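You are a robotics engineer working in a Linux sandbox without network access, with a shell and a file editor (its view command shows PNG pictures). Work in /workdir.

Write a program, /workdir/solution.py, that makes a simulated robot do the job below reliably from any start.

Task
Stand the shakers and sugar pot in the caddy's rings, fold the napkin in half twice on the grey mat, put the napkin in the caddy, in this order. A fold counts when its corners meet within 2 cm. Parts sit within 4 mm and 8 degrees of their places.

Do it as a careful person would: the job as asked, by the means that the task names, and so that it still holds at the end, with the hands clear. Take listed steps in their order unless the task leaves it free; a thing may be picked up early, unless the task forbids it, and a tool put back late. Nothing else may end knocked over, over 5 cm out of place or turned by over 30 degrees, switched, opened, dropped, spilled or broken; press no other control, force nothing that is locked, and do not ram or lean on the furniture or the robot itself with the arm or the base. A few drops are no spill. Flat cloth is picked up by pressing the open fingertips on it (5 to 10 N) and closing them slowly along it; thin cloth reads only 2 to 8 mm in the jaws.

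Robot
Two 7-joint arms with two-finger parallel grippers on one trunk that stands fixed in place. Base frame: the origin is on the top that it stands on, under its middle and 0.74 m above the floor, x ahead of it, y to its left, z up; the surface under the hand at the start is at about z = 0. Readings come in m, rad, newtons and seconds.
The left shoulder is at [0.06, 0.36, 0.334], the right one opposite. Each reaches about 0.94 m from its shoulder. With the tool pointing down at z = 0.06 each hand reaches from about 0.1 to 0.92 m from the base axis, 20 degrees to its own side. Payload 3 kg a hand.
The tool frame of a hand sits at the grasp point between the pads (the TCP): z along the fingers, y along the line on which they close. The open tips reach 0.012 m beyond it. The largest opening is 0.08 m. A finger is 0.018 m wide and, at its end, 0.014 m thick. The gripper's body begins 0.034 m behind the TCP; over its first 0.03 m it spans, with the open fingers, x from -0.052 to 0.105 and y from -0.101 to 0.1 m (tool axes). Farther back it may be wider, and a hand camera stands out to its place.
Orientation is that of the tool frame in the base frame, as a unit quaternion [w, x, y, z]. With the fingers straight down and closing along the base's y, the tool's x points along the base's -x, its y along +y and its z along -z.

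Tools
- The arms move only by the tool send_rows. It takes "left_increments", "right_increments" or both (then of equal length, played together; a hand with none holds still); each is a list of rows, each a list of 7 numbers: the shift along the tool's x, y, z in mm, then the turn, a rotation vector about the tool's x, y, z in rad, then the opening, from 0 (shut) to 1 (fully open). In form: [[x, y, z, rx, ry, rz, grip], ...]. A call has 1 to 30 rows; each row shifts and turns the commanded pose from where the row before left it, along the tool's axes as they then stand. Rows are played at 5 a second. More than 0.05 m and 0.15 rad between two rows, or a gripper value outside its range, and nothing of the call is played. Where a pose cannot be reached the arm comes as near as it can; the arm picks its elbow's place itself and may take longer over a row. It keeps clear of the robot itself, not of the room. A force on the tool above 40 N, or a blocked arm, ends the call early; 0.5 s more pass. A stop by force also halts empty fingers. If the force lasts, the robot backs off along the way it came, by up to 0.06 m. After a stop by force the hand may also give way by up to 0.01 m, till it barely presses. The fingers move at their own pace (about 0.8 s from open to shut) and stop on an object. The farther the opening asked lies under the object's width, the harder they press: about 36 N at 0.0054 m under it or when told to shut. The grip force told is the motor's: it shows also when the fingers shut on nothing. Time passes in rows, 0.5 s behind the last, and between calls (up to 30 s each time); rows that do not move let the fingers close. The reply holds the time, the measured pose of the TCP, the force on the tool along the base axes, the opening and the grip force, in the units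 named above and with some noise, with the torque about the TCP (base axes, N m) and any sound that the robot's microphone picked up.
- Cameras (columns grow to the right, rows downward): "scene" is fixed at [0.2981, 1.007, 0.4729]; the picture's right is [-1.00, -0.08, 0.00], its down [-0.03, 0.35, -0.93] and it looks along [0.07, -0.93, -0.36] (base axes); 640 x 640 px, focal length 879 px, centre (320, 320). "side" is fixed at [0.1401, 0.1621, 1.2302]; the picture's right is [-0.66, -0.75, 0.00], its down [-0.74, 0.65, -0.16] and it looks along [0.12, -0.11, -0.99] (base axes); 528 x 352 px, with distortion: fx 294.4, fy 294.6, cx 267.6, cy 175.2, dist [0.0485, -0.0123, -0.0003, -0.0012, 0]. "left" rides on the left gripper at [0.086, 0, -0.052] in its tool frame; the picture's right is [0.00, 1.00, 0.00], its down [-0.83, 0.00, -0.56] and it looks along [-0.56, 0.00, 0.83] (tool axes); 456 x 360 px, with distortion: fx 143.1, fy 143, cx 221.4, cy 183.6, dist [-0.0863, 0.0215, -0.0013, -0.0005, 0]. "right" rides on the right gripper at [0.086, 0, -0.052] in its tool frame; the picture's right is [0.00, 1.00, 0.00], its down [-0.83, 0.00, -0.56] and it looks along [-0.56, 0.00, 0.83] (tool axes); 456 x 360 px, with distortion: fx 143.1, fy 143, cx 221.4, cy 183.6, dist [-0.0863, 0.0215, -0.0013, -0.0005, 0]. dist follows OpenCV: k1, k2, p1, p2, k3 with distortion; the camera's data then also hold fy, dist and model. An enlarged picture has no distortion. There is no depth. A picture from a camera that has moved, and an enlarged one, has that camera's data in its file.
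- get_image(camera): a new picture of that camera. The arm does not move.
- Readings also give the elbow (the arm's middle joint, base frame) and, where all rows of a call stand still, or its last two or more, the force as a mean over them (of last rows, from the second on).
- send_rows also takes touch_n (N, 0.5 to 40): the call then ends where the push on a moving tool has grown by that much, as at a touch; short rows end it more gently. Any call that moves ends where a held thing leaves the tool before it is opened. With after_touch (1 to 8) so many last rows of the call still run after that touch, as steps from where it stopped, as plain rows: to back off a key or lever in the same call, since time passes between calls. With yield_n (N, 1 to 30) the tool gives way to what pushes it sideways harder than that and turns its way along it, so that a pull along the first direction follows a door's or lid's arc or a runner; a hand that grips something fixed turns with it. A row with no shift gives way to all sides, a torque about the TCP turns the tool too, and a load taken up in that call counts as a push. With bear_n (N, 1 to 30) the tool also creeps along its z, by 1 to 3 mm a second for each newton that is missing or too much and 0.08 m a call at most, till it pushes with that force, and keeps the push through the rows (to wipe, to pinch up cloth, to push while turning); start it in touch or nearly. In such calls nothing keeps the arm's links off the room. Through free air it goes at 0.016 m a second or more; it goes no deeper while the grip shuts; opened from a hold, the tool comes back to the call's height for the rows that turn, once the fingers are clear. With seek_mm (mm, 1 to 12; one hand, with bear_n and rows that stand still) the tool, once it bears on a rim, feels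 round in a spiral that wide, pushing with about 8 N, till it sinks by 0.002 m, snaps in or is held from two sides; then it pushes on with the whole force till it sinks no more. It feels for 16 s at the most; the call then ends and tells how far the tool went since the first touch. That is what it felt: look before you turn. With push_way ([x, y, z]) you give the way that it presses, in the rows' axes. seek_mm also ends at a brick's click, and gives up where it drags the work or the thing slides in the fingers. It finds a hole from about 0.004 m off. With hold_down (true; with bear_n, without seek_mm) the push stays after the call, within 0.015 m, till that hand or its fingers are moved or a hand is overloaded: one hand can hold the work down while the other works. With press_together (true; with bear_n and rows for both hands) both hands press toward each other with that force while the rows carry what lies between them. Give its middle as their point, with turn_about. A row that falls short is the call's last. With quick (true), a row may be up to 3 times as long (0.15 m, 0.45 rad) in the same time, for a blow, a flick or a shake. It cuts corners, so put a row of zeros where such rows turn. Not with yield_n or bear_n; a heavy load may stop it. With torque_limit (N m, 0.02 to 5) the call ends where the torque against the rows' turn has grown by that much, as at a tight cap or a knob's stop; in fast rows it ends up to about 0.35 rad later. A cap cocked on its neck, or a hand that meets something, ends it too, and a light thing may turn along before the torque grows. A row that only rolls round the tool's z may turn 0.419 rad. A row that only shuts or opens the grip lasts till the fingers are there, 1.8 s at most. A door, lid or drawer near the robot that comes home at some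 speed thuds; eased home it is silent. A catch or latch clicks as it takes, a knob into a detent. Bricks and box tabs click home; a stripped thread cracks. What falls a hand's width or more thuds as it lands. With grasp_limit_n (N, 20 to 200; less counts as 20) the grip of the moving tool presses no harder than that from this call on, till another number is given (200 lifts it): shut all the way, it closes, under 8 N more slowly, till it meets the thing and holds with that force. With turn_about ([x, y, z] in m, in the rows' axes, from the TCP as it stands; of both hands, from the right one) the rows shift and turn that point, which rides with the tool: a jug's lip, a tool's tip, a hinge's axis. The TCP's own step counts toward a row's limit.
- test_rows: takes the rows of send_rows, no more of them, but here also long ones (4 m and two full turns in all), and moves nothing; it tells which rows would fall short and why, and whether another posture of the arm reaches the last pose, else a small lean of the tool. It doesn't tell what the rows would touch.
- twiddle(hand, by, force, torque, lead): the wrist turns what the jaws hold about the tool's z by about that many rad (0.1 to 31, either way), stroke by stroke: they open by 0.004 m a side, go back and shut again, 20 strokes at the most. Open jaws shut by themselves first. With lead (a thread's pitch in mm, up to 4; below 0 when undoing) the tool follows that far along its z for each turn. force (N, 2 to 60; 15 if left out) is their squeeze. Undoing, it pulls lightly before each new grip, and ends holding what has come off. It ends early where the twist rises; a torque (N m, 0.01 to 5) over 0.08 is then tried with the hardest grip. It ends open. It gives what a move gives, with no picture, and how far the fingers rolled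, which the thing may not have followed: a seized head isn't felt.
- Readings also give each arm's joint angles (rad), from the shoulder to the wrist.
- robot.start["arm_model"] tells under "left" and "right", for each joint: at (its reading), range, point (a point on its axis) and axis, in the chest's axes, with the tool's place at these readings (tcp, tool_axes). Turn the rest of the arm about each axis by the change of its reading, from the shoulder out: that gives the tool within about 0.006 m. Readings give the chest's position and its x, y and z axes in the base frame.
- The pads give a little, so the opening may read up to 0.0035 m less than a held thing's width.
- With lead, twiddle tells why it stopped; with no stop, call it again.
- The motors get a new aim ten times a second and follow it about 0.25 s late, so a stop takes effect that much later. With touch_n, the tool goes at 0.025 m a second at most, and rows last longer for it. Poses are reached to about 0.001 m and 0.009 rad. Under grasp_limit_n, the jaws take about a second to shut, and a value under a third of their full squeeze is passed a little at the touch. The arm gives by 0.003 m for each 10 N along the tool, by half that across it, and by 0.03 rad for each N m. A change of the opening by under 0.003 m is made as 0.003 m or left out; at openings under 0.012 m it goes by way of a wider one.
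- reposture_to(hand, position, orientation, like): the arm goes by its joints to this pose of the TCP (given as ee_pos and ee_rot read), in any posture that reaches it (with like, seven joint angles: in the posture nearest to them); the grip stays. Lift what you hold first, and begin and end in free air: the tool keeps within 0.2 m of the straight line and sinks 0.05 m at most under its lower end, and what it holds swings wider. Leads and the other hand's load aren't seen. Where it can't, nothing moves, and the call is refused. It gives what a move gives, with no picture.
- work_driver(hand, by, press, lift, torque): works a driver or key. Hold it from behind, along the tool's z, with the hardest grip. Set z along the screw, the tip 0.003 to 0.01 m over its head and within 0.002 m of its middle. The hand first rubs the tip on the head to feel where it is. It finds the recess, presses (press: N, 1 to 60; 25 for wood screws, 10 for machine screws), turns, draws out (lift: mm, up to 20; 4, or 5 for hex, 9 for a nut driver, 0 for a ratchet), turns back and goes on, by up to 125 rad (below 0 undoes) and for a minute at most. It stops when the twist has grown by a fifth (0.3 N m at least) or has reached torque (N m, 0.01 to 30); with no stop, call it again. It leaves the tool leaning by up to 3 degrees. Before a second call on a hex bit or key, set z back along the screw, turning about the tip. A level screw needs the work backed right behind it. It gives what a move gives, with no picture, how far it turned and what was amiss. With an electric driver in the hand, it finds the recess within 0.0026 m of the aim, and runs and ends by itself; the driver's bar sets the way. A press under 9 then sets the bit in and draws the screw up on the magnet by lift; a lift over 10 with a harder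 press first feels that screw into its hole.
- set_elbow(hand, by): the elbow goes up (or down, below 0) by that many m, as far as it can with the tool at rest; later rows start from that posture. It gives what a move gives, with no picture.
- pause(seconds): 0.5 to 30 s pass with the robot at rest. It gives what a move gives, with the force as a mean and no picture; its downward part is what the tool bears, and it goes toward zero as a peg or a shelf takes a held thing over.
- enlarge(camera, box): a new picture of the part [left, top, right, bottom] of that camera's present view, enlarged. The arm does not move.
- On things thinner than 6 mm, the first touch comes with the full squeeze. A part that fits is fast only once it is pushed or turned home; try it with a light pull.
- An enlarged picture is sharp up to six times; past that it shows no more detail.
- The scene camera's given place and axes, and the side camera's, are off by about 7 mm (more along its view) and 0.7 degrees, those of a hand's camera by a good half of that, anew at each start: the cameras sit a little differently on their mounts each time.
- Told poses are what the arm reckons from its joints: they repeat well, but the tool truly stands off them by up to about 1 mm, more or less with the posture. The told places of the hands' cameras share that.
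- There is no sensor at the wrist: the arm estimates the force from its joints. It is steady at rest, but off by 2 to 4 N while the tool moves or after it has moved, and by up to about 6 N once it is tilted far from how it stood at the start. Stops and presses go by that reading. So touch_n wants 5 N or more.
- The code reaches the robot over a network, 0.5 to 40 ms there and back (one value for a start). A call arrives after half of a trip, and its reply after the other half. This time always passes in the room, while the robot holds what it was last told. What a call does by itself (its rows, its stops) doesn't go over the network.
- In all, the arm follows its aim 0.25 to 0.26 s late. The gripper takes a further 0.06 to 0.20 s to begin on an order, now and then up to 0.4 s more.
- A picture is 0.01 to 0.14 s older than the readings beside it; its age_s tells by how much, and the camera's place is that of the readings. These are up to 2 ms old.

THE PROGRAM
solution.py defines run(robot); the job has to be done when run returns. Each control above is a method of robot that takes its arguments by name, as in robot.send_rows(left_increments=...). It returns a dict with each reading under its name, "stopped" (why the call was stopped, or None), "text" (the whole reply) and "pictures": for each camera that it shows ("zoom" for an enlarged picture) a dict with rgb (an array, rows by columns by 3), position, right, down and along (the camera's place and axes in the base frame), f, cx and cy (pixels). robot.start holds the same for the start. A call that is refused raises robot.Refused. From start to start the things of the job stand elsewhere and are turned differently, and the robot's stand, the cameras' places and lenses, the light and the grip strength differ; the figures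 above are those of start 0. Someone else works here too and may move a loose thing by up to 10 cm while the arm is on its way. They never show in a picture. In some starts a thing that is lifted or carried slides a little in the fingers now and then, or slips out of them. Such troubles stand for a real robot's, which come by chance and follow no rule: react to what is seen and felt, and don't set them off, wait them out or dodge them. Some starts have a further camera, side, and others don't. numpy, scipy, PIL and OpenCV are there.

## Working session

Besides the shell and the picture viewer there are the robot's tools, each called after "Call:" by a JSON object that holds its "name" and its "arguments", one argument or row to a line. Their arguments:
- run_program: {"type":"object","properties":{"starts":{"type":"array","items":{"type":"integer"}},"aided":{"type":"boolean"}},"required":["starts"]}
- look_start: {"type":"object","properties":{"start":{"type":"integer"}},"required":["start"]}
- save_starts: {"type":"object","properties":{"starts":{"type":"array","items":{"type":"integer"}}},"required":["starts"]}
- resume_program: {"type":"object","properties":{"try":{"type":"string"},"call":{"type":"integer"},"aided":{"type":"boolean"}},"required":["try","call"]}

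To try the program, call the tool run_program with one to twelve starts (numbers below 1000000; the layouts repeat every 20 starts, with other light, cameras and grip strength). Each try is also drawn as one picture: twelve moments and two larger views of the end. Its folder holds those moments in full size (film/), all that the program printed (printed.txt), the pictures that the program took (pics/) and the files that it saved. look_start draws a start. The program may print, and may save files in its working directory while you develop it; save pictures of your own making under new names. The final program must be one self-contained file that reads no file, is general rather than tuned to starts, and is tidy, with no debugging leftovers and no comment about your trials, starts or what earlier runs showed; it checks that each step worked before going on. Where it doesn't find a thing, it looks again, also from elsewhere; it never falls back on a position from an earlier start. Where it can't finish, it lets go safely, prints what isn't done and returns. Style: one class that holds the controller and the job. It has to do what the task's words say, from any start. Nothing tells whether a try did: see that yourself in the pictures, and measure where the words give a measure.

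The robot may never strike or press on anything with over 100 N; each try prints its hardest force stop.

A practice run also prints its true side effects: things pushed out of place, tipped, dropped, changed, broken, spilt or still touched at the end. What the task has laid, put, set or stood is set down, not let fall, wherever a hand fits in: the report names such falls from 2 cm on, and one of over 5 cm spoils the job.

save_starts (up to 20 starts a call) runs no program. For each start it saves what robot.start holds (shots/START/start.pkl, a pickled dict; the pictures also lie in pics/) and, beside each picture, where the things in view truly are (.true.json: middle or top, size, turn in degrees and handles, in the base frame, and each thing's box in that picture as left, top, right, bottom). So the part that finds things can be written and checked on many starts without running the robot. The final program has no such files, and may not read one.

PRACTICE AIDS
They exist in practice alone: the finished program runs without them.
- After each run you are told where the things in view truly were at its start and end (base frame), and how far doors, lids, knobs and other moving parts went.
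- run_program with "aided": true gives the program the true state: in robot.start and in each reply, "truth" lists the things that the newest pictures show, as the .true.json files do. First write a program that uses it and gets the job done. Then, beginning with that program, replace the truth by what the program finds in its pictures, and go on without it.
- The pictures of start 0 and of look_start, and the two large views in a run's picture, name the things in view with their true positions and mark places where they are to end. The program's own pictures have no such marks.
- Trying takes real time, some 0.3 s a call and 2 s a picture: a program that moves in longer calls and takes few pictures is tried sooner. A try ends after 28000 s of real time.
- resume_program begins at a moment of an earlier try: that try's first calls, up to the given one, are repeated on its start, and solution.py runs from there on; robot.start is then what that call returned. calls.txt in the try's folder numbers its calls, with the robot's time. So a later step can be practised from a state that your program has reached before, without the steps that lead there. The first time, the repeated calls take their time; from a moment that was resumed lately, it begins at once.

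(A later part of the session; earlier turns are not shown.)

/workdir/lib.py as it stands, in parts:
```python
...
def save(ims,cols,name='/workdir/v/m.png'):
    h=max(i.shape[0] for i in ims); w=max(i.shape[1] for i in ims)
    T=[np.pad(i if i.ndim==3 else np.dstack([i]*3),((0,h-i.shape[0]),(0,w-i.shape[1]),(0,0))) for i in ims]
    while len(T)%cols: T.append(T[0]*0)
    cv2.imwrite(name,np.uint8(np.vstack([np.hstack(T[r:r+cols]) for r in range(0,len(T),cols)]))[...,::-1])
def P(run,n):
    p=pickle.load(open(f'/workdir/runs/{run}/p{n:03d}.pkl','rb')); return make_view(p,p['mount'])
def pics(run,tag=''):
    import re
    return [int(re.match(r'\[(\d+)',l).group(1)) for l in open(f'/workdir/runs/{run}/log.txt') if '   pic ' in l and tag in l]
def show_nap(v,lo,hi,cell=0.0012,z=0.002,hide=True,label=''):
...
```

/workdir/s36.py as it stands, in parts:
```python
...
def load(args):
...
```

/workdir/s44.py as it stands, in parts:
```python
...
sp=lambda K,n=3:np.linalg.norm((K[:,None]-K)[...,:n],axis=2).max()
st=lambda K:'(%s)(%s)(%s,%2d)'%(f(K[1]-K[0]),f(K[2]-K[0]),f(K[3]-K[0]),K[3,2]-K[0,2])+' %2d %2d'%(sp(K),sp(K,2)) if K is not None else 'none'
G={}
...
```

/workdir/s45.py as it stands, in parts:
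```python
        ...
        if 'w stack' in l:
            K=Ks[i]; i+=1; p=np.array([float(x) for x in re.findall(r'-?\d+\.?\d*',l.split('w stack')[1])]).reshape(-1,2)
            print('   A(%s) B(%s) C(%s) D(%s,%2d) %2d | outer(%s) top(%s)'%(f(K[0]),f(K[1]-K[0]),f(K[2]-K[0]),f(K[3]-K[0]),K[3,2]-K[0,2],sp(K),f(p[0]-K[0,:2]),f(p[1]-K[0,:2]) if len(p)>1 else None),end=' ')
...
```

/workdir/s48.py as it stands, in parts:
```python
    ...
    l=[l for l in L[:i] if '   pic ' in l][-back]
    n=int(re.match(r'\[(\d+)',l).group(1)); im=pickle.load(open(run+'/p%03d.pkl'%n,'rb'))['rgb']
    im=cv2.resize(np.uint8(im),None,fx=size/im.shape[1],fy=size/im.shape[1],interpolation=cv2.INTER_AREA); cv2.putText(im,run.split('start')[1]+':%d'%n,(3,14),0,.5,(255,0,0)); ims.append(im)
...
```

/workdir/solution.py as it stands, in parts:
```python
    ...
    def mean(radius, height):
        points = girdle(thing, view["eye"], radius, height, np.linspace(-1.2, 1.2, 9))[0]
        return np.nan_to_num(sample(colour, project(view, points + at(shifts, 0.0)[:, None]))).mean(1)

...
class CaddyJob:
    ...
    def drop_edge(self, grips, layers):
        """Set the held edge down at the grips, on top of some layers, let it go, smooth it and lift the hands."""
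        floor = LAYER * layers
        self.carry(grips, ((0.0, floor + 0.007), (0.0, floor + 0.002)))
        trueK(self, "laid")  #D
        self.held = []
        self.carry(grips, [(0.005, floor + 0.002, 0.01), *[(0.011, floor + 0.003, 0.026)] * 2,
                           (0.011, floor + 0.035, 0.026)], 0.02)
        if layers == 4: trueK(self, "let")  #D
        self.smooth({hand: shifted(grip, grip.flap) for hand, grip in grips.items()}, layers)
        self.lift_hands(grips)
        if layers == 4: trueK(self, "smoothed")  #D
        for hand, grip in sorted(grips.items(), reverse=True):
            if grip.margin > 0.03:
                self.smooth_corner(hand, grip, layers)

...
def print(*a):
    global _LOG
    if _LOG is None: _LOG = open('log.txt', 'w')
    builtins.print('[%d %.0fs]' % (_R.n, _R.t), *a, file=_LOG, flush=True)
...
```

View /workdir/v/m.png

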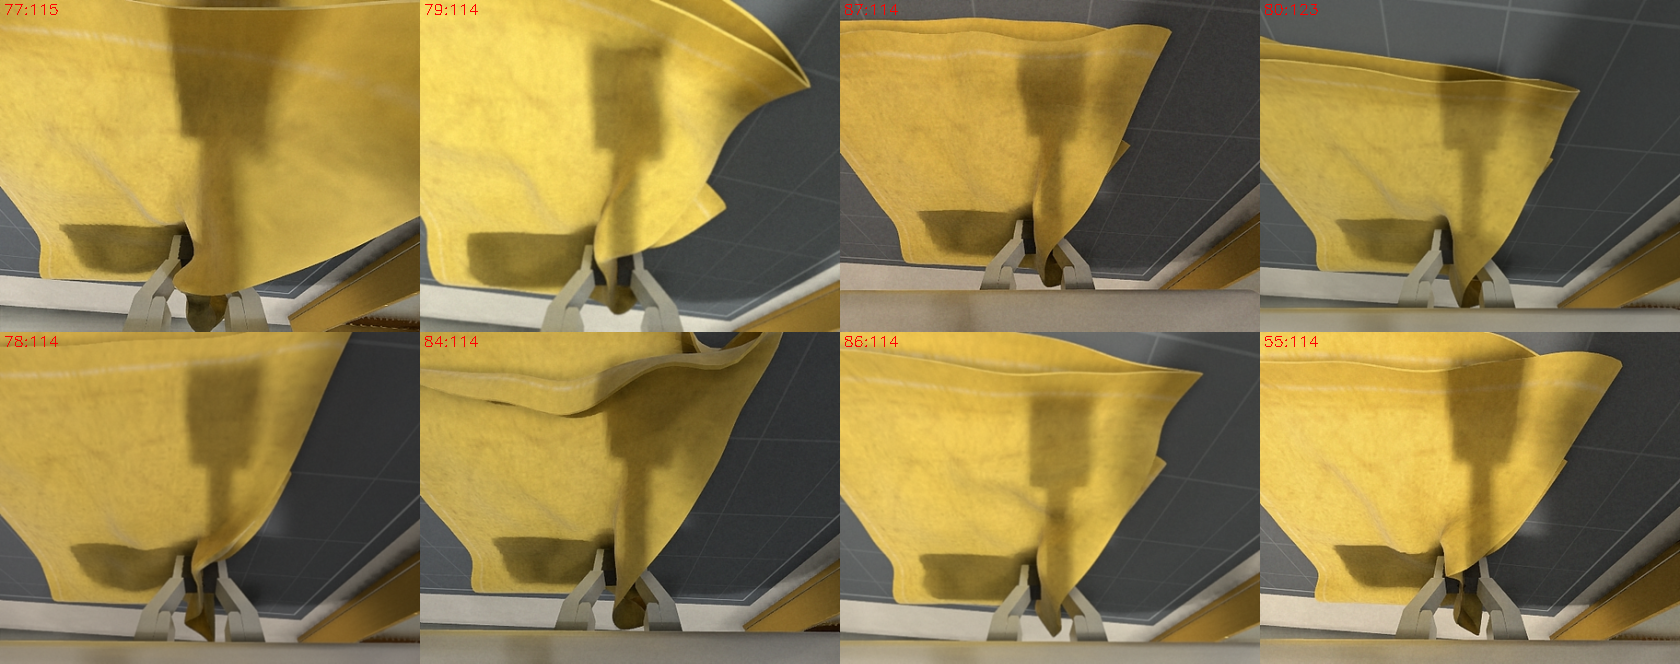

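```bash
cd /workdir && cat > s49.py <<'EOF'
# s49.py runs: mat and first tray state; spread with and without D
import sys,numpy as np
from s36 import load
f=lambda v:'%3d,%3d'%tuple(np.round(v[:2]))
sp=lambda K,n=3:np.linalg.norm((K[:,None]-K)[...,:n],axis=2).max()
st=lambda K:'(%s)(%s)(%s,%2d)'%(f(K[1]-K[0]),f(K[2]-K[0]),f(K[3]-K[0]),K[3,2]-K[0,2])+' %2d %2d abc %2d'%(sp(K),sp(K,2),sp(K[:3]))
P=[]
for run in [a for a in sys.argv[1:] if a[0]!='-']:
    for d,V,K1,K2,K3,E,L in load([run]):
        tags=[t for t,_ in E]
        if 'before' not in tags: continue
        b=tags.index('before'); K=[K for t,K in E[b:] if t in('seen2','tray0','x')]
        if not K: continue
        if '-q' not in sys.argv: print(d[14:].replace('start',''),V,'mat',st(K2),'| tray',st(K[0]))
        P.append([sp(K2),sp(K2,2),sp(K2[:3]),sp(K[0]),sp(K[0],2),sp(K[0][:3])])
P=np.array(P); print(len(P),(P<=20).mean(0).round(2),'both',((P[:,0]<=20)&(P[:,3]<=20)).mean().round(2),((P[:,1]<=20)&(P[:,4]<=20)).mean().round(2))
EOF
python3 s49.py 143 144 147; grep -h "^ALLOWANCES" -A1 runs/14[3467]_start{4,5}2/solution.py runs/143_*2/solution.py runs/144_*2/solution.py 2>/dev/null
```

```text
143_40 0 mat (-11,-10)(-14, -8)(  2,-11,14) 21 16 abc 16 | tray (-13, -5)(-17, -4)( -7, -3,14) 17 17 abc 17
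143_41 1 mat (-13, -4)(-17, -3)( -6, -4,15) 18 17 abc 17 | tray (-13, -1)(-19, 10)(-10, 13,15) 22 21 abc 21
143_42 0 mat ( -9, -6)( -9,-10)( -1, -9,14) 16 13 abc 13 | tray (-13, -1)(-11, -4)( -6,  0,11) 13 13 abc 13
143_43 1 mat (-13, -1)(-19, -4)(-11, -1,15) 19 19 abc 19 | tray (-17, 11)(-19,  9)(-19, 15,14) 27 24 abc 21
143_44 0 mat ( -9,-10)( -7,-19)( -5, -7,14) 20 20 abc 20 | tray (-11, -2)( -9,-10)( -8,  1,13) 17 13 abc 13
143_45 1 mat ( -9, -7)(-22,-10)(-13, -7, 7) 26 24 abc 26 | tray (-13, -1)(-27, -5)(-16, -4, 7) 28 27 abc 28
143_46 0 mat (-10, -8)(-10, -5)(  2, -6,17) 20 12 abc 12 | tray (-13, -3)(-15,  2)(-10,  3,17) 19 15 abc 15
143_47 1 mat ( -7,-10)(-27,-14)( -8,-23,14) 30 30 abc 30 | tray (-10, -6)(-28,-10)(-18,-12,12) 29 29 abc 29
143_48 0 mat (-10, -4)(-14, -6)(-11, -3, 8) 16 15 abc 16 | tray (-12, -2)(-15, -5)( -8, -1, 7) 17 15 abc 17
143_49 1 mat ( -6,-12)(-19,-15)( -9,-15, 2) 26 24 abc 26 | tray ( -9, -5)(-23,-12)(-11, -7, 2) 26 25 abc 26
143_50 0 mat (-12, -2)(-20,-13)(  5,-16,13) 28 25 abc 23 | tray (-15,  5)(-21, -9)( -3,-16,11) 26 24 abc 22
143_51 1 mat ( -7, -9)(-15, -7)( -2, -7,14) 19 16 abc 16 | tray (-11,  0)(-18,  9)(-12,  9,12) 20 20 abc 20
144_40 0 mat ( -8, -9)(  0,-10)(  9,-10,12) 20 17 abc 14 | tray (-11, -3)( -7, -3)(  3, -1,12) 18 14 abc 11
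144_41 1 mat ( -7,-15)(  1, -4)( -4,-14,16) 21 16 abc 16 | tray (-19,  5)(-13, 26)(-22, 20,14) 32 29 abc 29
144_42 0 mat (-12, -9)(  2, -9)(  3,-11,17) 22 15 abc 15 | tray (-15, -3)( -8,  1)(-10,  5,14) 17 15 abc 15
144_43 1 mat ( -6,-13)(  3,-22)( 11,-19, 9) 23 22 abc 22 | tray (-12, -4)( -5,-11)(  0, -6,11) 16 12 abc 12
144_44 0 mat ( -6,-15)(-14,-11)( -2, -8,17) 21 17 abc 17 | tray ( -9,-15)(-14,-10)( -6, -2,15) 20 17 abc 17
144_45 1 mat ( -8, -7)( -9,-15)( -6,-13,11) 18 17 abc 17 | tray ( -9, -4)( -8,-11)( -7, -5,11) 13 13 abc 13
144_46 0 mat ( -8,-14)( -8,-11)(  7,-11,14) 20 16 abc 16 | tray (-11, -7)(-16,  7)( -7,  9, 9) 17 17 abc 17
144_47 1 mat ( -5,-10)( -6,  5)( -1,-12,12) 20 17 abc 15 | tray (-13,  9)(-14, 31)(-15, 10, 3) 35 34 abc 35
144_48 0 mat ( -7, -8)( -5,-10)( 12, -7,14) 23 19 abc 14 | tray ( -9, -5)( -6, -6)( 12, -2,15) 25 21 abc 11
144_49 1 mat ( -6,-17)(  2,-26)( 99,127,18) 181 181 abc 26 | tray (-10,-15)( -3,-21)( 16,-21, 5) 26 26 abc 21
144_50 0 mat ( -8, -5)(-13,  0)(  6,  0,14) 23 19 abc 13 | tray ( -8, -4)(-13,  2)(  0,  2,13) 18 13 abc 13
144_51 1 mat ( -8, -9)( 10,-25)(118,123,18) 184 183 abc 26 | tray (-13,  1)(  2, -8)(120,130, 4) 185 185 abc 17
147_52 0 mat (-12,  0)(-12, -4)( -3, -4,15) 17 12 abc 12 | tray (-16,  6)(-11,  3)( -6,  7,13) 17 17 abc 17
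147_53 1 mat (-12, -4)( -5, -2)(  8, -4,16) 25 20 abc 12 | tray (-20, 10)(-11, 13)( -7, 15,13) 22 22 abc 22
147_54 2 mat (-11, -9)(-11,-12)( -8, -3,12) 16 16 abc 16 | tray (-19, 13)(-22, 16)(-23, 26, 8) 35 34 abc 27
147_55 0 mat (-10, -8)(-12, -3)(  2, -4,13) 19 14 abc 12 | tray (-11, -3)(-13,  2)( -1,  7,14) 19 14 abc 13
147_56 1 mat ( -9, -6)(-10, -9)(  7,-10,12) 20 17 abc 13 | tray (-10, -1)(-13, -5)( -2, -7,13) 17 13 abc 13
147_57 2 mat (-10, -5)(-20,  0)(  4, -2,16) 28 24 abc 20 | tray (-13, -1)(-20,  5)(  3,  2,15) 27 23 abc 20
147_58 0 mat (-12, -6)(-15,  1)(  3, -3,14) 22 18 abc 15 | tray (-13,  1)(-24, 14)(-16, 17, 7) 27 27 abc 27
147_59 1 mat ( -9,-10)( -6,-13)(  4,-10,12) 17 14 abc 14 | tray (-13,  0)(-10, -3)( -3,  1,11) 14 13 abc 13
147_60 0 mat (-11, -4)(-12, -5)(  0, -3,17) 20 13 abc 13 | tray (-15,  2)(-17,  3)( -8, 10,17) 21 17 abc 17
147_61 1 mat ( -5,-24)( -3,-10)( 21,-40,11) 46 45 abc 24 | tray ( -5,-19)( -4, -6)( 13,-28, 3) 31 30 abc 20
147_62 2 mat ( -6, -9)(-16, -6)(  0, -7, 4) 17 17 abc 17 | tray (-10, -2)(-20, -1)( -9,  2, 3) 20 20 abc 20
147_63 0 mat ( -8, -8)( -6, -8)(  1, -4, 9) 12 11 abc 12 | tray (-10, -4)(-10, -3)( -2,  2, 9) 12 10 abc 11
36 [0.33 0.72 0.75 0.44 0.5  0.56] both 0.19 0.44
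ALLOWANCES = ({"left": (0.02, -0.0105), "right": (0.011, 0.0065)},
              {"left": (0.011, 0.0045), "right": (0.008, -0.0045)})
--
ALLOWANCES = ({"left": (0.02, -0.0105), "right": (0.011, 0.0065)},
              {"left": (0.004, 0.0035), "right": (0.004, -0.0035)})
--
ALLOWANCES = ({"left": (0.02, -0.0105), "right": (0.011, 0.0065)},
              {"left": (0.006, 0.0035), "right": (0.004, -0.0035)})
--
ALLOWANCES = ({"left": (0.02, -0.0105), "right": (0.011, 0.0065)},
              {"left": (0.006, 0.0035), "right": (0.004, -0.0035)})
--
ALLOWANCES = ({"left": (0.02, -0.0105), "right": (0.011, 0.0065)},
              {"left": (0.011, 0.0045), "right": (0.008, -0.0045)})
--
ALLOWANCES = ({"left": (0.02, -0.0105), "right": (0.011, 0.0065)},
              {"left": (0.004, 0.0035), "right": (0.004, -0.0035)})
```

```bash
cd /workdir && cat > s50.py <<'EOF'
# s50.py runs: fold 2 stage by stage, relative to the right hand's final place
import sys,re,ast,numpy as np
from s36 import load
f=lambda v:'%3d,%3d'%tuple(np.round(v[:2])); g=lambda v:'%3d,%3d,%2d'%tuple(np.round(v))
R=[]
for run in [a for a in sys.argv[1:] if a[0]!='-']:
  for d,V,K1,K2,K3,E,L in load([run]):
    tags=[t for t,_ in E]
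    if 'let' not in tags or np.abs(K2-K2[0]).max()>45: continue
    i=tags.index('let'); S={t:K for t,K in E[i-5:i+3]}
    if not all(t in S for t in('held','mid','ld','laid')): continue
    j=[k for k,l in enumerate(L) if 'K let' in l][0]
    at=np.array([float(x) for x in re.findall(r'-?\d+\.?\d*',[l for l in L[:j] if 'w at' in l][-1].split('w at')[1])])[2:]
    T=np.array(ast.literal_eval([l for l in L[:j] if '] tcp' in l][-1].split('tcp ')[1]))[1]*1000
    al=ast.literal_eval(re.search(r'ALLOWANCES = (\(.*?\}\))',open(d+'/solution.py').read(),re.S).group(1))[1]['right']
    o=np.r_[at+np.array([-al[0],al[1]])*1000,0]
    pre=K1[:,:2]-T[:2]
    r=np.r_[pre[2],pre[3],(S['ld'][1]-o)[:2],(S['laid'][1]-o)[:2],(S['smoothed'][1]-o)[:2],(K2[1]-o)[:2],(S['smoothed'][2]-o)[:2],(K2[2]-o)[:2],(K2[3]-o)[:2],(K2[2]-K2[1])[:2],(K2[3]-K2[0])[:2]]; R.append(r)
    if '-q' not in sys.argv: print(d[14:].replace('start',''),'preC',f(r),'preD',f(r[2:]),'| B ld',f(r[4:]),'laid',f(r[6:]),'sm',f(r[8:]),'end',f(r[10:]),'| C laid',g(S['laid'][2]-o),'sm',f(r[12:]),'end',f(r[14:]),'| D',g(K2[3]-o))
R=np.array(R); N='preC preD Bld Blaid Bsm Bend Csm Cend Dend C-B D-A'.split()
for k,n in enumerate(N): print(n,R[:,2*k:2*k+2].mean(0).round(1),R[:,2*k:2*k+2].std(0).round(1))
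np.save('R50.npy',R)
for ax in (0,1):
  for tgt in (9,10):
    y=R[:,2*tgt+ax]
    for fs in ([0,1],[3],[0,1,3],[0,1,2],[0,1,5]):
        X=np.c_[np.ones(len(R)),R[:,[2*k+ax for k in fs]]]; c=np.linalg.lstsq(X,y,rcond=None)[0]; print('xy'[ax],N[tgt],[N[k] for k in fs],c[1:].round(2),'res %.1f of %.1f'%((y-X@c).std(),y.std()))
EOF
python3 s50.py 143 147 149 | cut -c1-170
```

```text
147_52 preC  31,-30 preD  47,-30 | B ld   4,  6 laid  -6,  8 sm  -4,  8 end  -2, 10 | C laid  37, 10,36 sm  -4,  4 end  -2,  6 | D   7,  6,16
147_53 preC  34,-28 preD  47,-28 | B ld   3,  2 laid   0,  2 sm   2,  2 end   4,  6 | C laid  40, 10,38 sm  10,  4 end  11,  8 | D  24,  6,17
147_54 preC  29,-37 preD  46,-27 | B ld   4,  0 laid   0,  2 sm  -3,  8 end  -1, 10 | C laid  40,  2,38 sm  -3,  4 end  -1,  6 | D   2, 16,13
147_55 preC  35,-30 preD  49,-31 | B ld   6,  0 laid   5, -2 sm   7,  0 end   9,  2 | C laid  40, 10,38 sm   4,  6 end   7,  8 | D  21,  6,14
147_56 preC  33,-31 preD  46,-32 | B ld   6,  4 laid   6,  0 sm   9,  0 end  12,  2 | C laid  43,  8,37 sm   8, -4 end  11, -2 | D  28, -2,13
147_57 preC  36,-24 preD  49,-28 | B ld   0,  2 laid   7, -2 sm   8,  0 end  10,  2 | C laid  43, 14,37 sm  -2,  6 end   0,  8 | D  24,  6,17
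147_58 preC  35,-25 preD  49,-28 | B ld  -3,  4 laid   2, -2 sm   4, -2 end   6, -2 | C laid  46, 14,38 sm   1,  4 end   3,  6 | D  21,  2,15
147_59 preC  29,-30 preD  45,-31 | B ld   4,  0 laid   3,  0 sm   5, -2 end   6,  0 | C laid  35,  8,39 sm   8, -4 end   9, -2 | D  19,  0,13
147_60 preC  32,-32 preD  45,-32 | B ld   4,  2 laid  -5,  4 sm  -2,  4 end  -1,  8 | C laid  40,  8,38 sm  -4,  4 end  -2,  6 | D  10,  8,18
147_61 preC  38,-42 preD  42,-46 | B ld   3,  0 laid   2, -2 sm   6, -8 end   8, -6 | C laid  49, 20,38 sm   8,  8 end  10,  8 | D  34,-22,12
147_62 preC  32,-31 preD  44,-31 | B ld   1,  0 laid   6, -4 sm   9, -6 end  11, -4 | C laid  45, 28,31 sm   0,  2 end   1,  0 | D  17, -2, 5
147_63 preC  33,-37 preD  43,-36 | B ld   4, -4 laid   4, -8 sm   7, -8 end   8, -4 | C laid  53,  0,18 sm   8, -6 end  10, -4 | D  17,  0,10
149_76 preC  27,-36 preD  45,-30 | B ld   4,  0 laid   3,  0 sm   6,  0 end   8,  4 | C laid  36,  2,40 sm   4, -2 end   6,  0 | D  15,  8,16
149_77 preC  34,-25 preD  47,-27 | B ld   5,  2 laid   3,  2 sm   5,  2 end   6,  4 | C laid  45, 16,38 sm  -2,  8 end  -1, 10 | D  16,  4,15
149_78 preC  32,-28 preD  48,-32 | B ld   6,  0 laid   5,  0 sm   6,  0 end   8,  4 | C laid  46, 10,38 sm   0,  6 end   2,  8 | D  12,  4,13
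149_79 preC  36,-35 preD  44,-32 | B ld   4, -4 laid   3, -4 sm   6,-10 end   7, -6 | C laid  53, 20,34 sm -14, -8 end -13, -6 | D  -8, -6, 6
149_80 preC  32,-31 preD  42,-30 | B ld   4, -2 laid   4, -4 sm   6, -4 end   7, -2 | C laid  48, 20,18 sm  15,  6 end  16,  8 | D  18,  4,12
149_81 preC  36,-31 preD  47,-32 | B ld   6, -2 laid   8, -4 sm  12, -2 end  14,  0 | C laid  52,  8,14 sm   9,  0 end  11,  4 | D  31, -2,15
149_82 preC  35,-30 preD  44,-24 | B ld   5,  0 laid   7, -2 sm   8, -2 end  11,  0 | C laid  41,  8,36 sm  15,  4 end  17,  6 | D  23,  6,12
149_83 preC  33,-29 preD  44,-32 | B ld   3, -4 laid   3, -6 sm   6, -8 end   6, -6 | C laid  40, 12,24 sm   4, -2 end   5,  0 | D  22, -2,18
149_84 preC  32,-30 preD  45,-30 | B ld   5,  0 laid  -6,  2 sm  -7,  2 end  -5,  4 | C laid  46, 20,32 sm -18, 12 end -16, 16 | D  -5, 12, 9
149_85 preC  33,-33 preD  48,-31 | B ld   5, -2 laid   1, -2 sm   3, -2 end   5,  0 | C laid  38,  4,36 sm   5, -2 end   6,  0 | D  23,  0,15
149_86 preC  33,-32 preD  46,-30 | B ld   4, -4 laid   4, -4 sm   6, -4 end   9, -2 | C laid  38,  8,42 sm   9, -6 end  11, -4 | D  29,  0,17
149_87 preC  28,-33 preD  44,-30 | B ld   3,  0 laid   4, -4 sm   4, -4 end   6, -2 | C laid  40,  4,42 sm   3, -6 end   5, -2 | D  14,  2,16
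preC [ 32.8 -31.1] [2.7 4.1]
preD [ 45.6 -30.8] [2.  3.9]
Bld [ 3.8 -0.2] [2.  2.6]
Blaid [ 2.6 -1.3] [3.7 3.5]
Bsm [ 4.5 -1.3] [4.4 4.5]
Bend [6.3 1.1] [4.5 4.5]
Csm [2.7 1.6] [7.8 5.4]
Cend [4.4 3.6] [7.8 5.3]
Dend [17.2  2.3] [10.2  6.9]
C-B [-1.9  2.5] [6.2 4.8]
D-A [ 2.1 -7.5] [8.5 8.4]
x C-B ['preC', 'preD'] [-0.41 -0.58] res 6.0 of 6.2
x C-B ['Blaid'] [-0.] res 6.2 of 6.2
x C-B ['preC', 'preD', 'Blaid'] [-0.45 -0.58  0.11] res 6.0 of 6.2
x C-B ['preC', 'preD', 'Bld'] [-0.39 -0.57  0.31] res 6.0 of 6.2
x C-B ['preC', 'preD', 'Bend'] [-0.52 -0.57  0.17] res 6.0 of 6.2
x D-A ['preC', 'preD'] [ 1.27 -0.26] res 7.8 of 8.5
x D-A ['Blaid'] [0.67] res 8.1 of 8.5
x D-A ['preC', 'preD', 'Blaid'] [ 1.09 -0.26  0.45] res 7.6 of 8.5
x D-A ['preC', 'preD', 'Bld'] [ 1.27 -0.26 -0.04] res 7.8 of 8.5
x D-A ['preC', 'preD', 'Bend'] [ 0.86 -0.22  0.61] res 7.4 of 8.5
y C-B ['preC', 'preD'] [ 0.58 -0.73] res 4.2 of 4.8
y C-B ['Blaid'] [-0.27] res 4.7 of 4.8
y C-B ['preC', 'preD', 'Blaid'] [ 0.61 -0.7  -0.25] res 4.1 of 4.8
y C-B ['preC', 'preD', 'Bld'] [ 0.73 -0.74 -0.44] res 4.1 of 4.8
y C-B ['preC', 'preD', 'Bend'] [ 0.57 -0.57 -0.29] res 4.0 of 4.8
y D-A ['preC', 'preD'] [0.01 1.67] res 5.2 of 8.4
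y D-A ['Blaid'] [0.64] res 8.1 of 8.4
y D-A ['preC', 'preD', 'Blaid'] [-0.01  1.64  0.23] res 5.2 of 8.4
y D-A ['preC', 'preD', 'Bld'] [-0.09  1.68  0.32] res 5.2 of 8.4
y D-A ['preC', 'preD', 'Bend'] [0.03 1.45 0.4 ] res 5.0 of 8.4
```

```bash
cd /workdir && cat > s51.py <<'EOF'
from lib import *
import re
# s51.py cols size tag back runs: pictures just before the first line with the tag
cols,size,tag,back=int(sys.argv[1]),int(sys.argv[2]),sys.argv[3],sys.argv[4]; ims=[]
for a in sys.argv[5:]:
  for run in sorted(glob.glob('/workdir/runs/'+a)):
    L=open(run+'/log.txt').read().split('\n'); i=[k for k,l in enumerate(L) if tag in l][0]
    for b in back.split(','):
      l=[l for l in L[:i] if '   pic ' in l][-int(b)]
      n=int(re.match(r'\[(\d+)',l).group(1)); im=pickle.load(open(run+'/p%03d.pkl'%n,'rb'))['rgb']
      im=cv2.resize(np.uint8(im),None,fx=size/im.shape[1],fy=size/im.shape[1],interpolation=cv2.INTER_AREA); cv2.putText(im,run.split('start')[1]+':%d'%n,(3,14),0,.5,(255,0,0)); ims.append(im)
save(ims,cols)
EOF
python3 s51.py 4 420 'K tray0' 2,1 149_start76 149_start78 149_start83 149_start86 149_start81 149_start85
```

```text
(no output)
```

View /workdir/v/m.png

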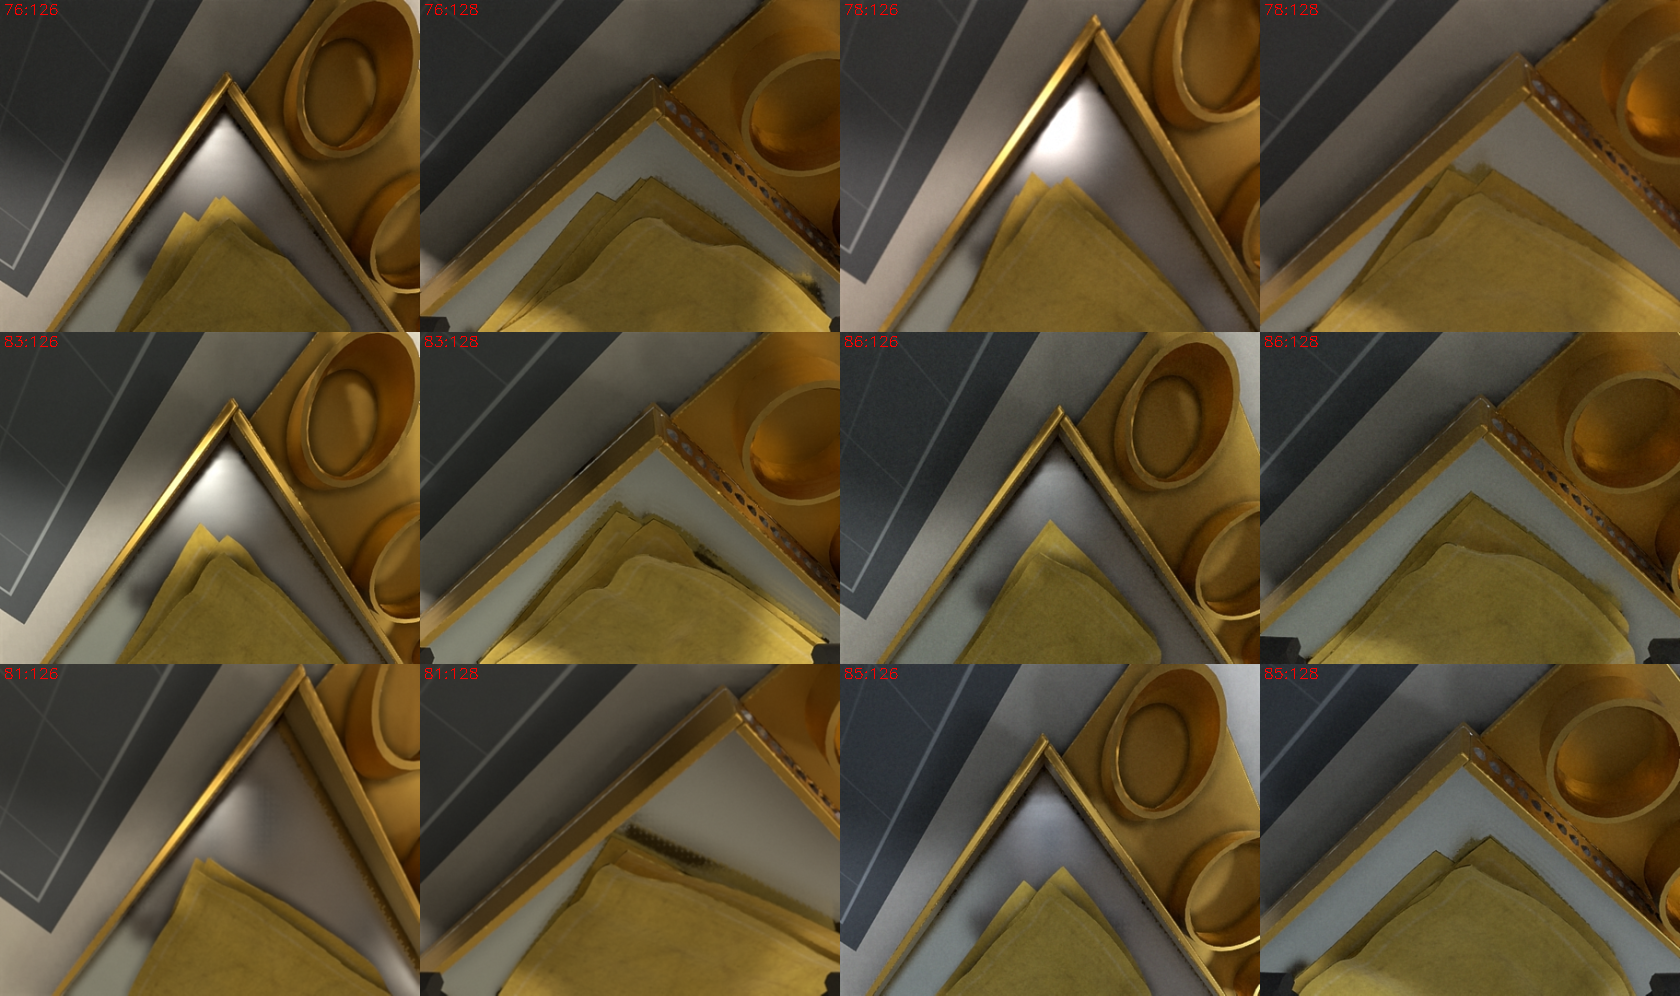

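```bash
cd /workdir && cat > s52.py <<'EOF'
import sys,numpy as np
from s36 import load
sp=lambda K,n=3:np.linalg.norm((K[:,None]-K)[...,:n],axis=2).max()
R=[]
for run,Vs in [('143','01'),('144','0'),('147','012'),('149','0'),('141','0'),('142','0'),('138','01'),('139','01'),('140','01')]+[(a,'0123') for a in sys.argv[1:]]:
    for d,V,K1,K2,K3,E,L in load([run]):
        tags=[t for t,_ in E]
        if 'before' not in tags or V not in Vs or np.abs(K1[1]-K1[0]).max()>30 or np.abs(K1[2]-K1[3]).max()>30: continue
        b=tags.index('before'); K=[K for t,K in E[b:] if t in('seen2','tray0','x')]
        if not K: continue
        R.append([int(run),*(K1[1]-K1[0])[:2],*(K1[2]-K1[3])[:2],sp(K2),sp(K2,2),sp(K[0]),sp(K[0],2),sp(K[0][:3]),(K[0][1]-K[0][0])[1],(K2[1]-K2[0])[1]])
R=np.array(R); print(len(R))
for sel,name in ((R[:,0]>=143,'creased'),(R[:,0]<143,'before')):
  for col,nm,bins in ((2,'By',(-30,-11.5,-8.5,-6.5,-3.5,20)),(4,'Cy',(-30,-3.5,-0.5,1.5,20)),(3,'Cx',(-30,-14.5,-12.5,-10.5,0)),(1,'Bx',(-30,-9.5,-7.5,0))):
    for lo,hi in zip(bins,bins[1:]):
        S=R[sel&(R[:,col]>lo)&(R[:,col]<hi)]
        if len(S): print(name,nm,lo,hi,len(S),'mat3 mat2 tray3 tray2 abc',(S[:,5:10]<=20.4).mean(0).round(2),'med',np.median(S[:,5:10],0).round(),'trayBy',np.median(S[:,10]))
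EOF
python3 s52.py 2>&1 | cut -c1-170
```

```text
48
creased By -30 -11.5 5 mat3 mat2 tray3 tray2 abc [0.  0.4 0.4 0.6 0.8] med [26. 21. 22. 18. 18.] trayBy -14.0
creased By -11.5 -8.5 9 mat3 mat2 tray3 tray2 abc [0.56 0.78 0.67 0.67 0.67] med [20. 17. 20. 15. 15.] trayBy -2.0
creased By -8.5 -6.5 9 mat3 mat2 tray3 tray2 abc [0.44 1.   0.56 0.56 0.67] med [20. 17. 20. 20. 17.] trayBy -3.0
creased By -6.5 -3.5 10 mat3 mat2 tray3 tray2 abc [0.4 0.7 0.3 0.4 0.4] med [22. 16. 25. 23. 21.] trayBy 0.5
creased By -3.5 20 9 mat3 mat2 tray3 tray2 abc [0.56 0.89 0.33 0.33 0.33] med [20. 18. 26. 24. 21.] trayBy 1.0
creased Cy -30 -3.5 4 mat3 mat2 tray3 tray2 abc [1.  1.  0.5 0.5 0.5] med [18. 16. 23. 21. 19.] trayBy 7.5
creased Cy -3.5 -0.5 12 mat3 mat2 tray3 tray2 abc [0.33 0.75 0.5  0.58 0.58] med [21. 16. 21. 19. 19.] trayBy -3.5
creased Cy -0.5 1.5 17 mat3 mat2 tray3 tray2 abc [0.53 0.88 0.59 0.65 0.71] med [20. 17. 20. 17. 17.] trayBy -1.0
creased Cy 1.5 20 9 mat3 mat2 tray3 tray2 abc [0.11 0.56 0.11 0.11 0.22] med [24. 19. 28. 26. 23.] trayBy -1.0
creased Cx -30 -14.5 10 mat3 mat2 tray3 tray2 abc [0.7 0.8 0.2 0.2 0.2] med [19. 17. 27. 25. 23.] trayBy 7.0
creased Cx -14.5 -12.5 17 mat3 mat2 tray3 tray2 abc [0.35 0.82 0.41 0.53 0.59] med [21. 18. 22. 18. 17.] trayBy -1.0
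creased Cx -12.5 -10.5 9 mat3 mat2 tray3 tray2 abc [0.22 0.89 0.89 0.89 0.89] med [21. 17. 20. 17. 17.] trayBy -3.0
creased Cx -10.5 0 6 mat3 mat2 tray3 tray2 abc [0.5  0.5  0.33 0.33 0.5 ] med [22. 19. 25. 25. 22.] trayBy 1.5
creased Bx -30 -9.5 9 mat3 mat2 tray3 tray2 abc [0.67 0.89 0.33 0.33 0.33] med [19. 17. 23. 22. 21.] trayBy 0.0
creased Bx -9.5 -7.5 21 mat3 mat2 tray3 tray2 abc [0.38 0.9  0.52 0.57 0.62] med [21. 16. 20. 17. 17.] trayBy -2.0
creased Bx -7.5 0 12 mat3 mat2 tray3 tray2 abc [0.33 0.5  0.42 0.5  0.58] med [25. 20. 25. 22. 20.] trayBy -1.5
before By -11.5 -8.5 3 mat3 mat2 tray3 tray2 abc [0.67 0.67 0.67 0.67 0.67] med [20. 17. 18. 12. 14.] trayBy -4.0
before By -8.5 -6.5 2 mat3 mat2 tray3 tray2 abc [1. 1. 0. 0. 0.] med [16. 14. 25. 25. 25.] trayBy 8.5
before By -6.5 -3.5 1 mat3 mat2 tray3 tray2 abc [1. 1. 0. 0. 0.] med [17. 13. 30. 30. 30.] trayBy -5.0
before Cy -30 -3.5 3 mat3 mat2 tray3 tray2 abc [0.67 0.67 0.33 0.33 0.33] med [19. 17. 24. 23. 24.] trayBy -4.0
before Cy -0.5 1.5 2 mat3 mat2 tray3 tray2 abc [1.  1.  0.5 0.5 0.5] med [18. 15. 19. 17. 18.] trayBy -1.5
before Cy 1.5 20 1 mat3 mat2 tray3 tray2 abc [1. 1. 0. 0. 0.] med [17. 13. 30. 30. 30.] trayBy -5.0
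before Cx -30 -14.5 1 mat3 mat2 tray3 tray2 abc [1. 1. 1. 1. 1.] med [19. 17. 18. 11.  9.] trayBy -4.0
before Cx -14.5 -12.5 1 mat3 mat2 tray3 tray2 abc [0. 0. 0. 0. 0.] med [25. 25. 24. 23. 24.] trayBy -8.0
before Cx -12.5 -10.5 3 mat3 mat2 tray3 tray2 abc [1.   1.   0.33 0.33 0.33] med [16. 14. 21. 21. 21.] trayBy -1.0
before Cx -10.5 0 1 mat3 mat2 tray3 tray2 abc [1. 1. 0. 0. 0.] med [17. 13. 30. 30. 30.] trayBy -5.0
before Bx -9.5 -7.5 3 mat3 mat2 tray3 tray2 abc [1.   1.   0.33 0.33 0.33] med [16. 14. 21. 21. 21.] trayBy -1.0
before Bx -7.5 0 3 mat3 mat2 tray3 tray2 abc [0.67 0.67 0.33 0.33 0.33] med [19. 17. 24. 23. 24.] trayBy -5.0
```

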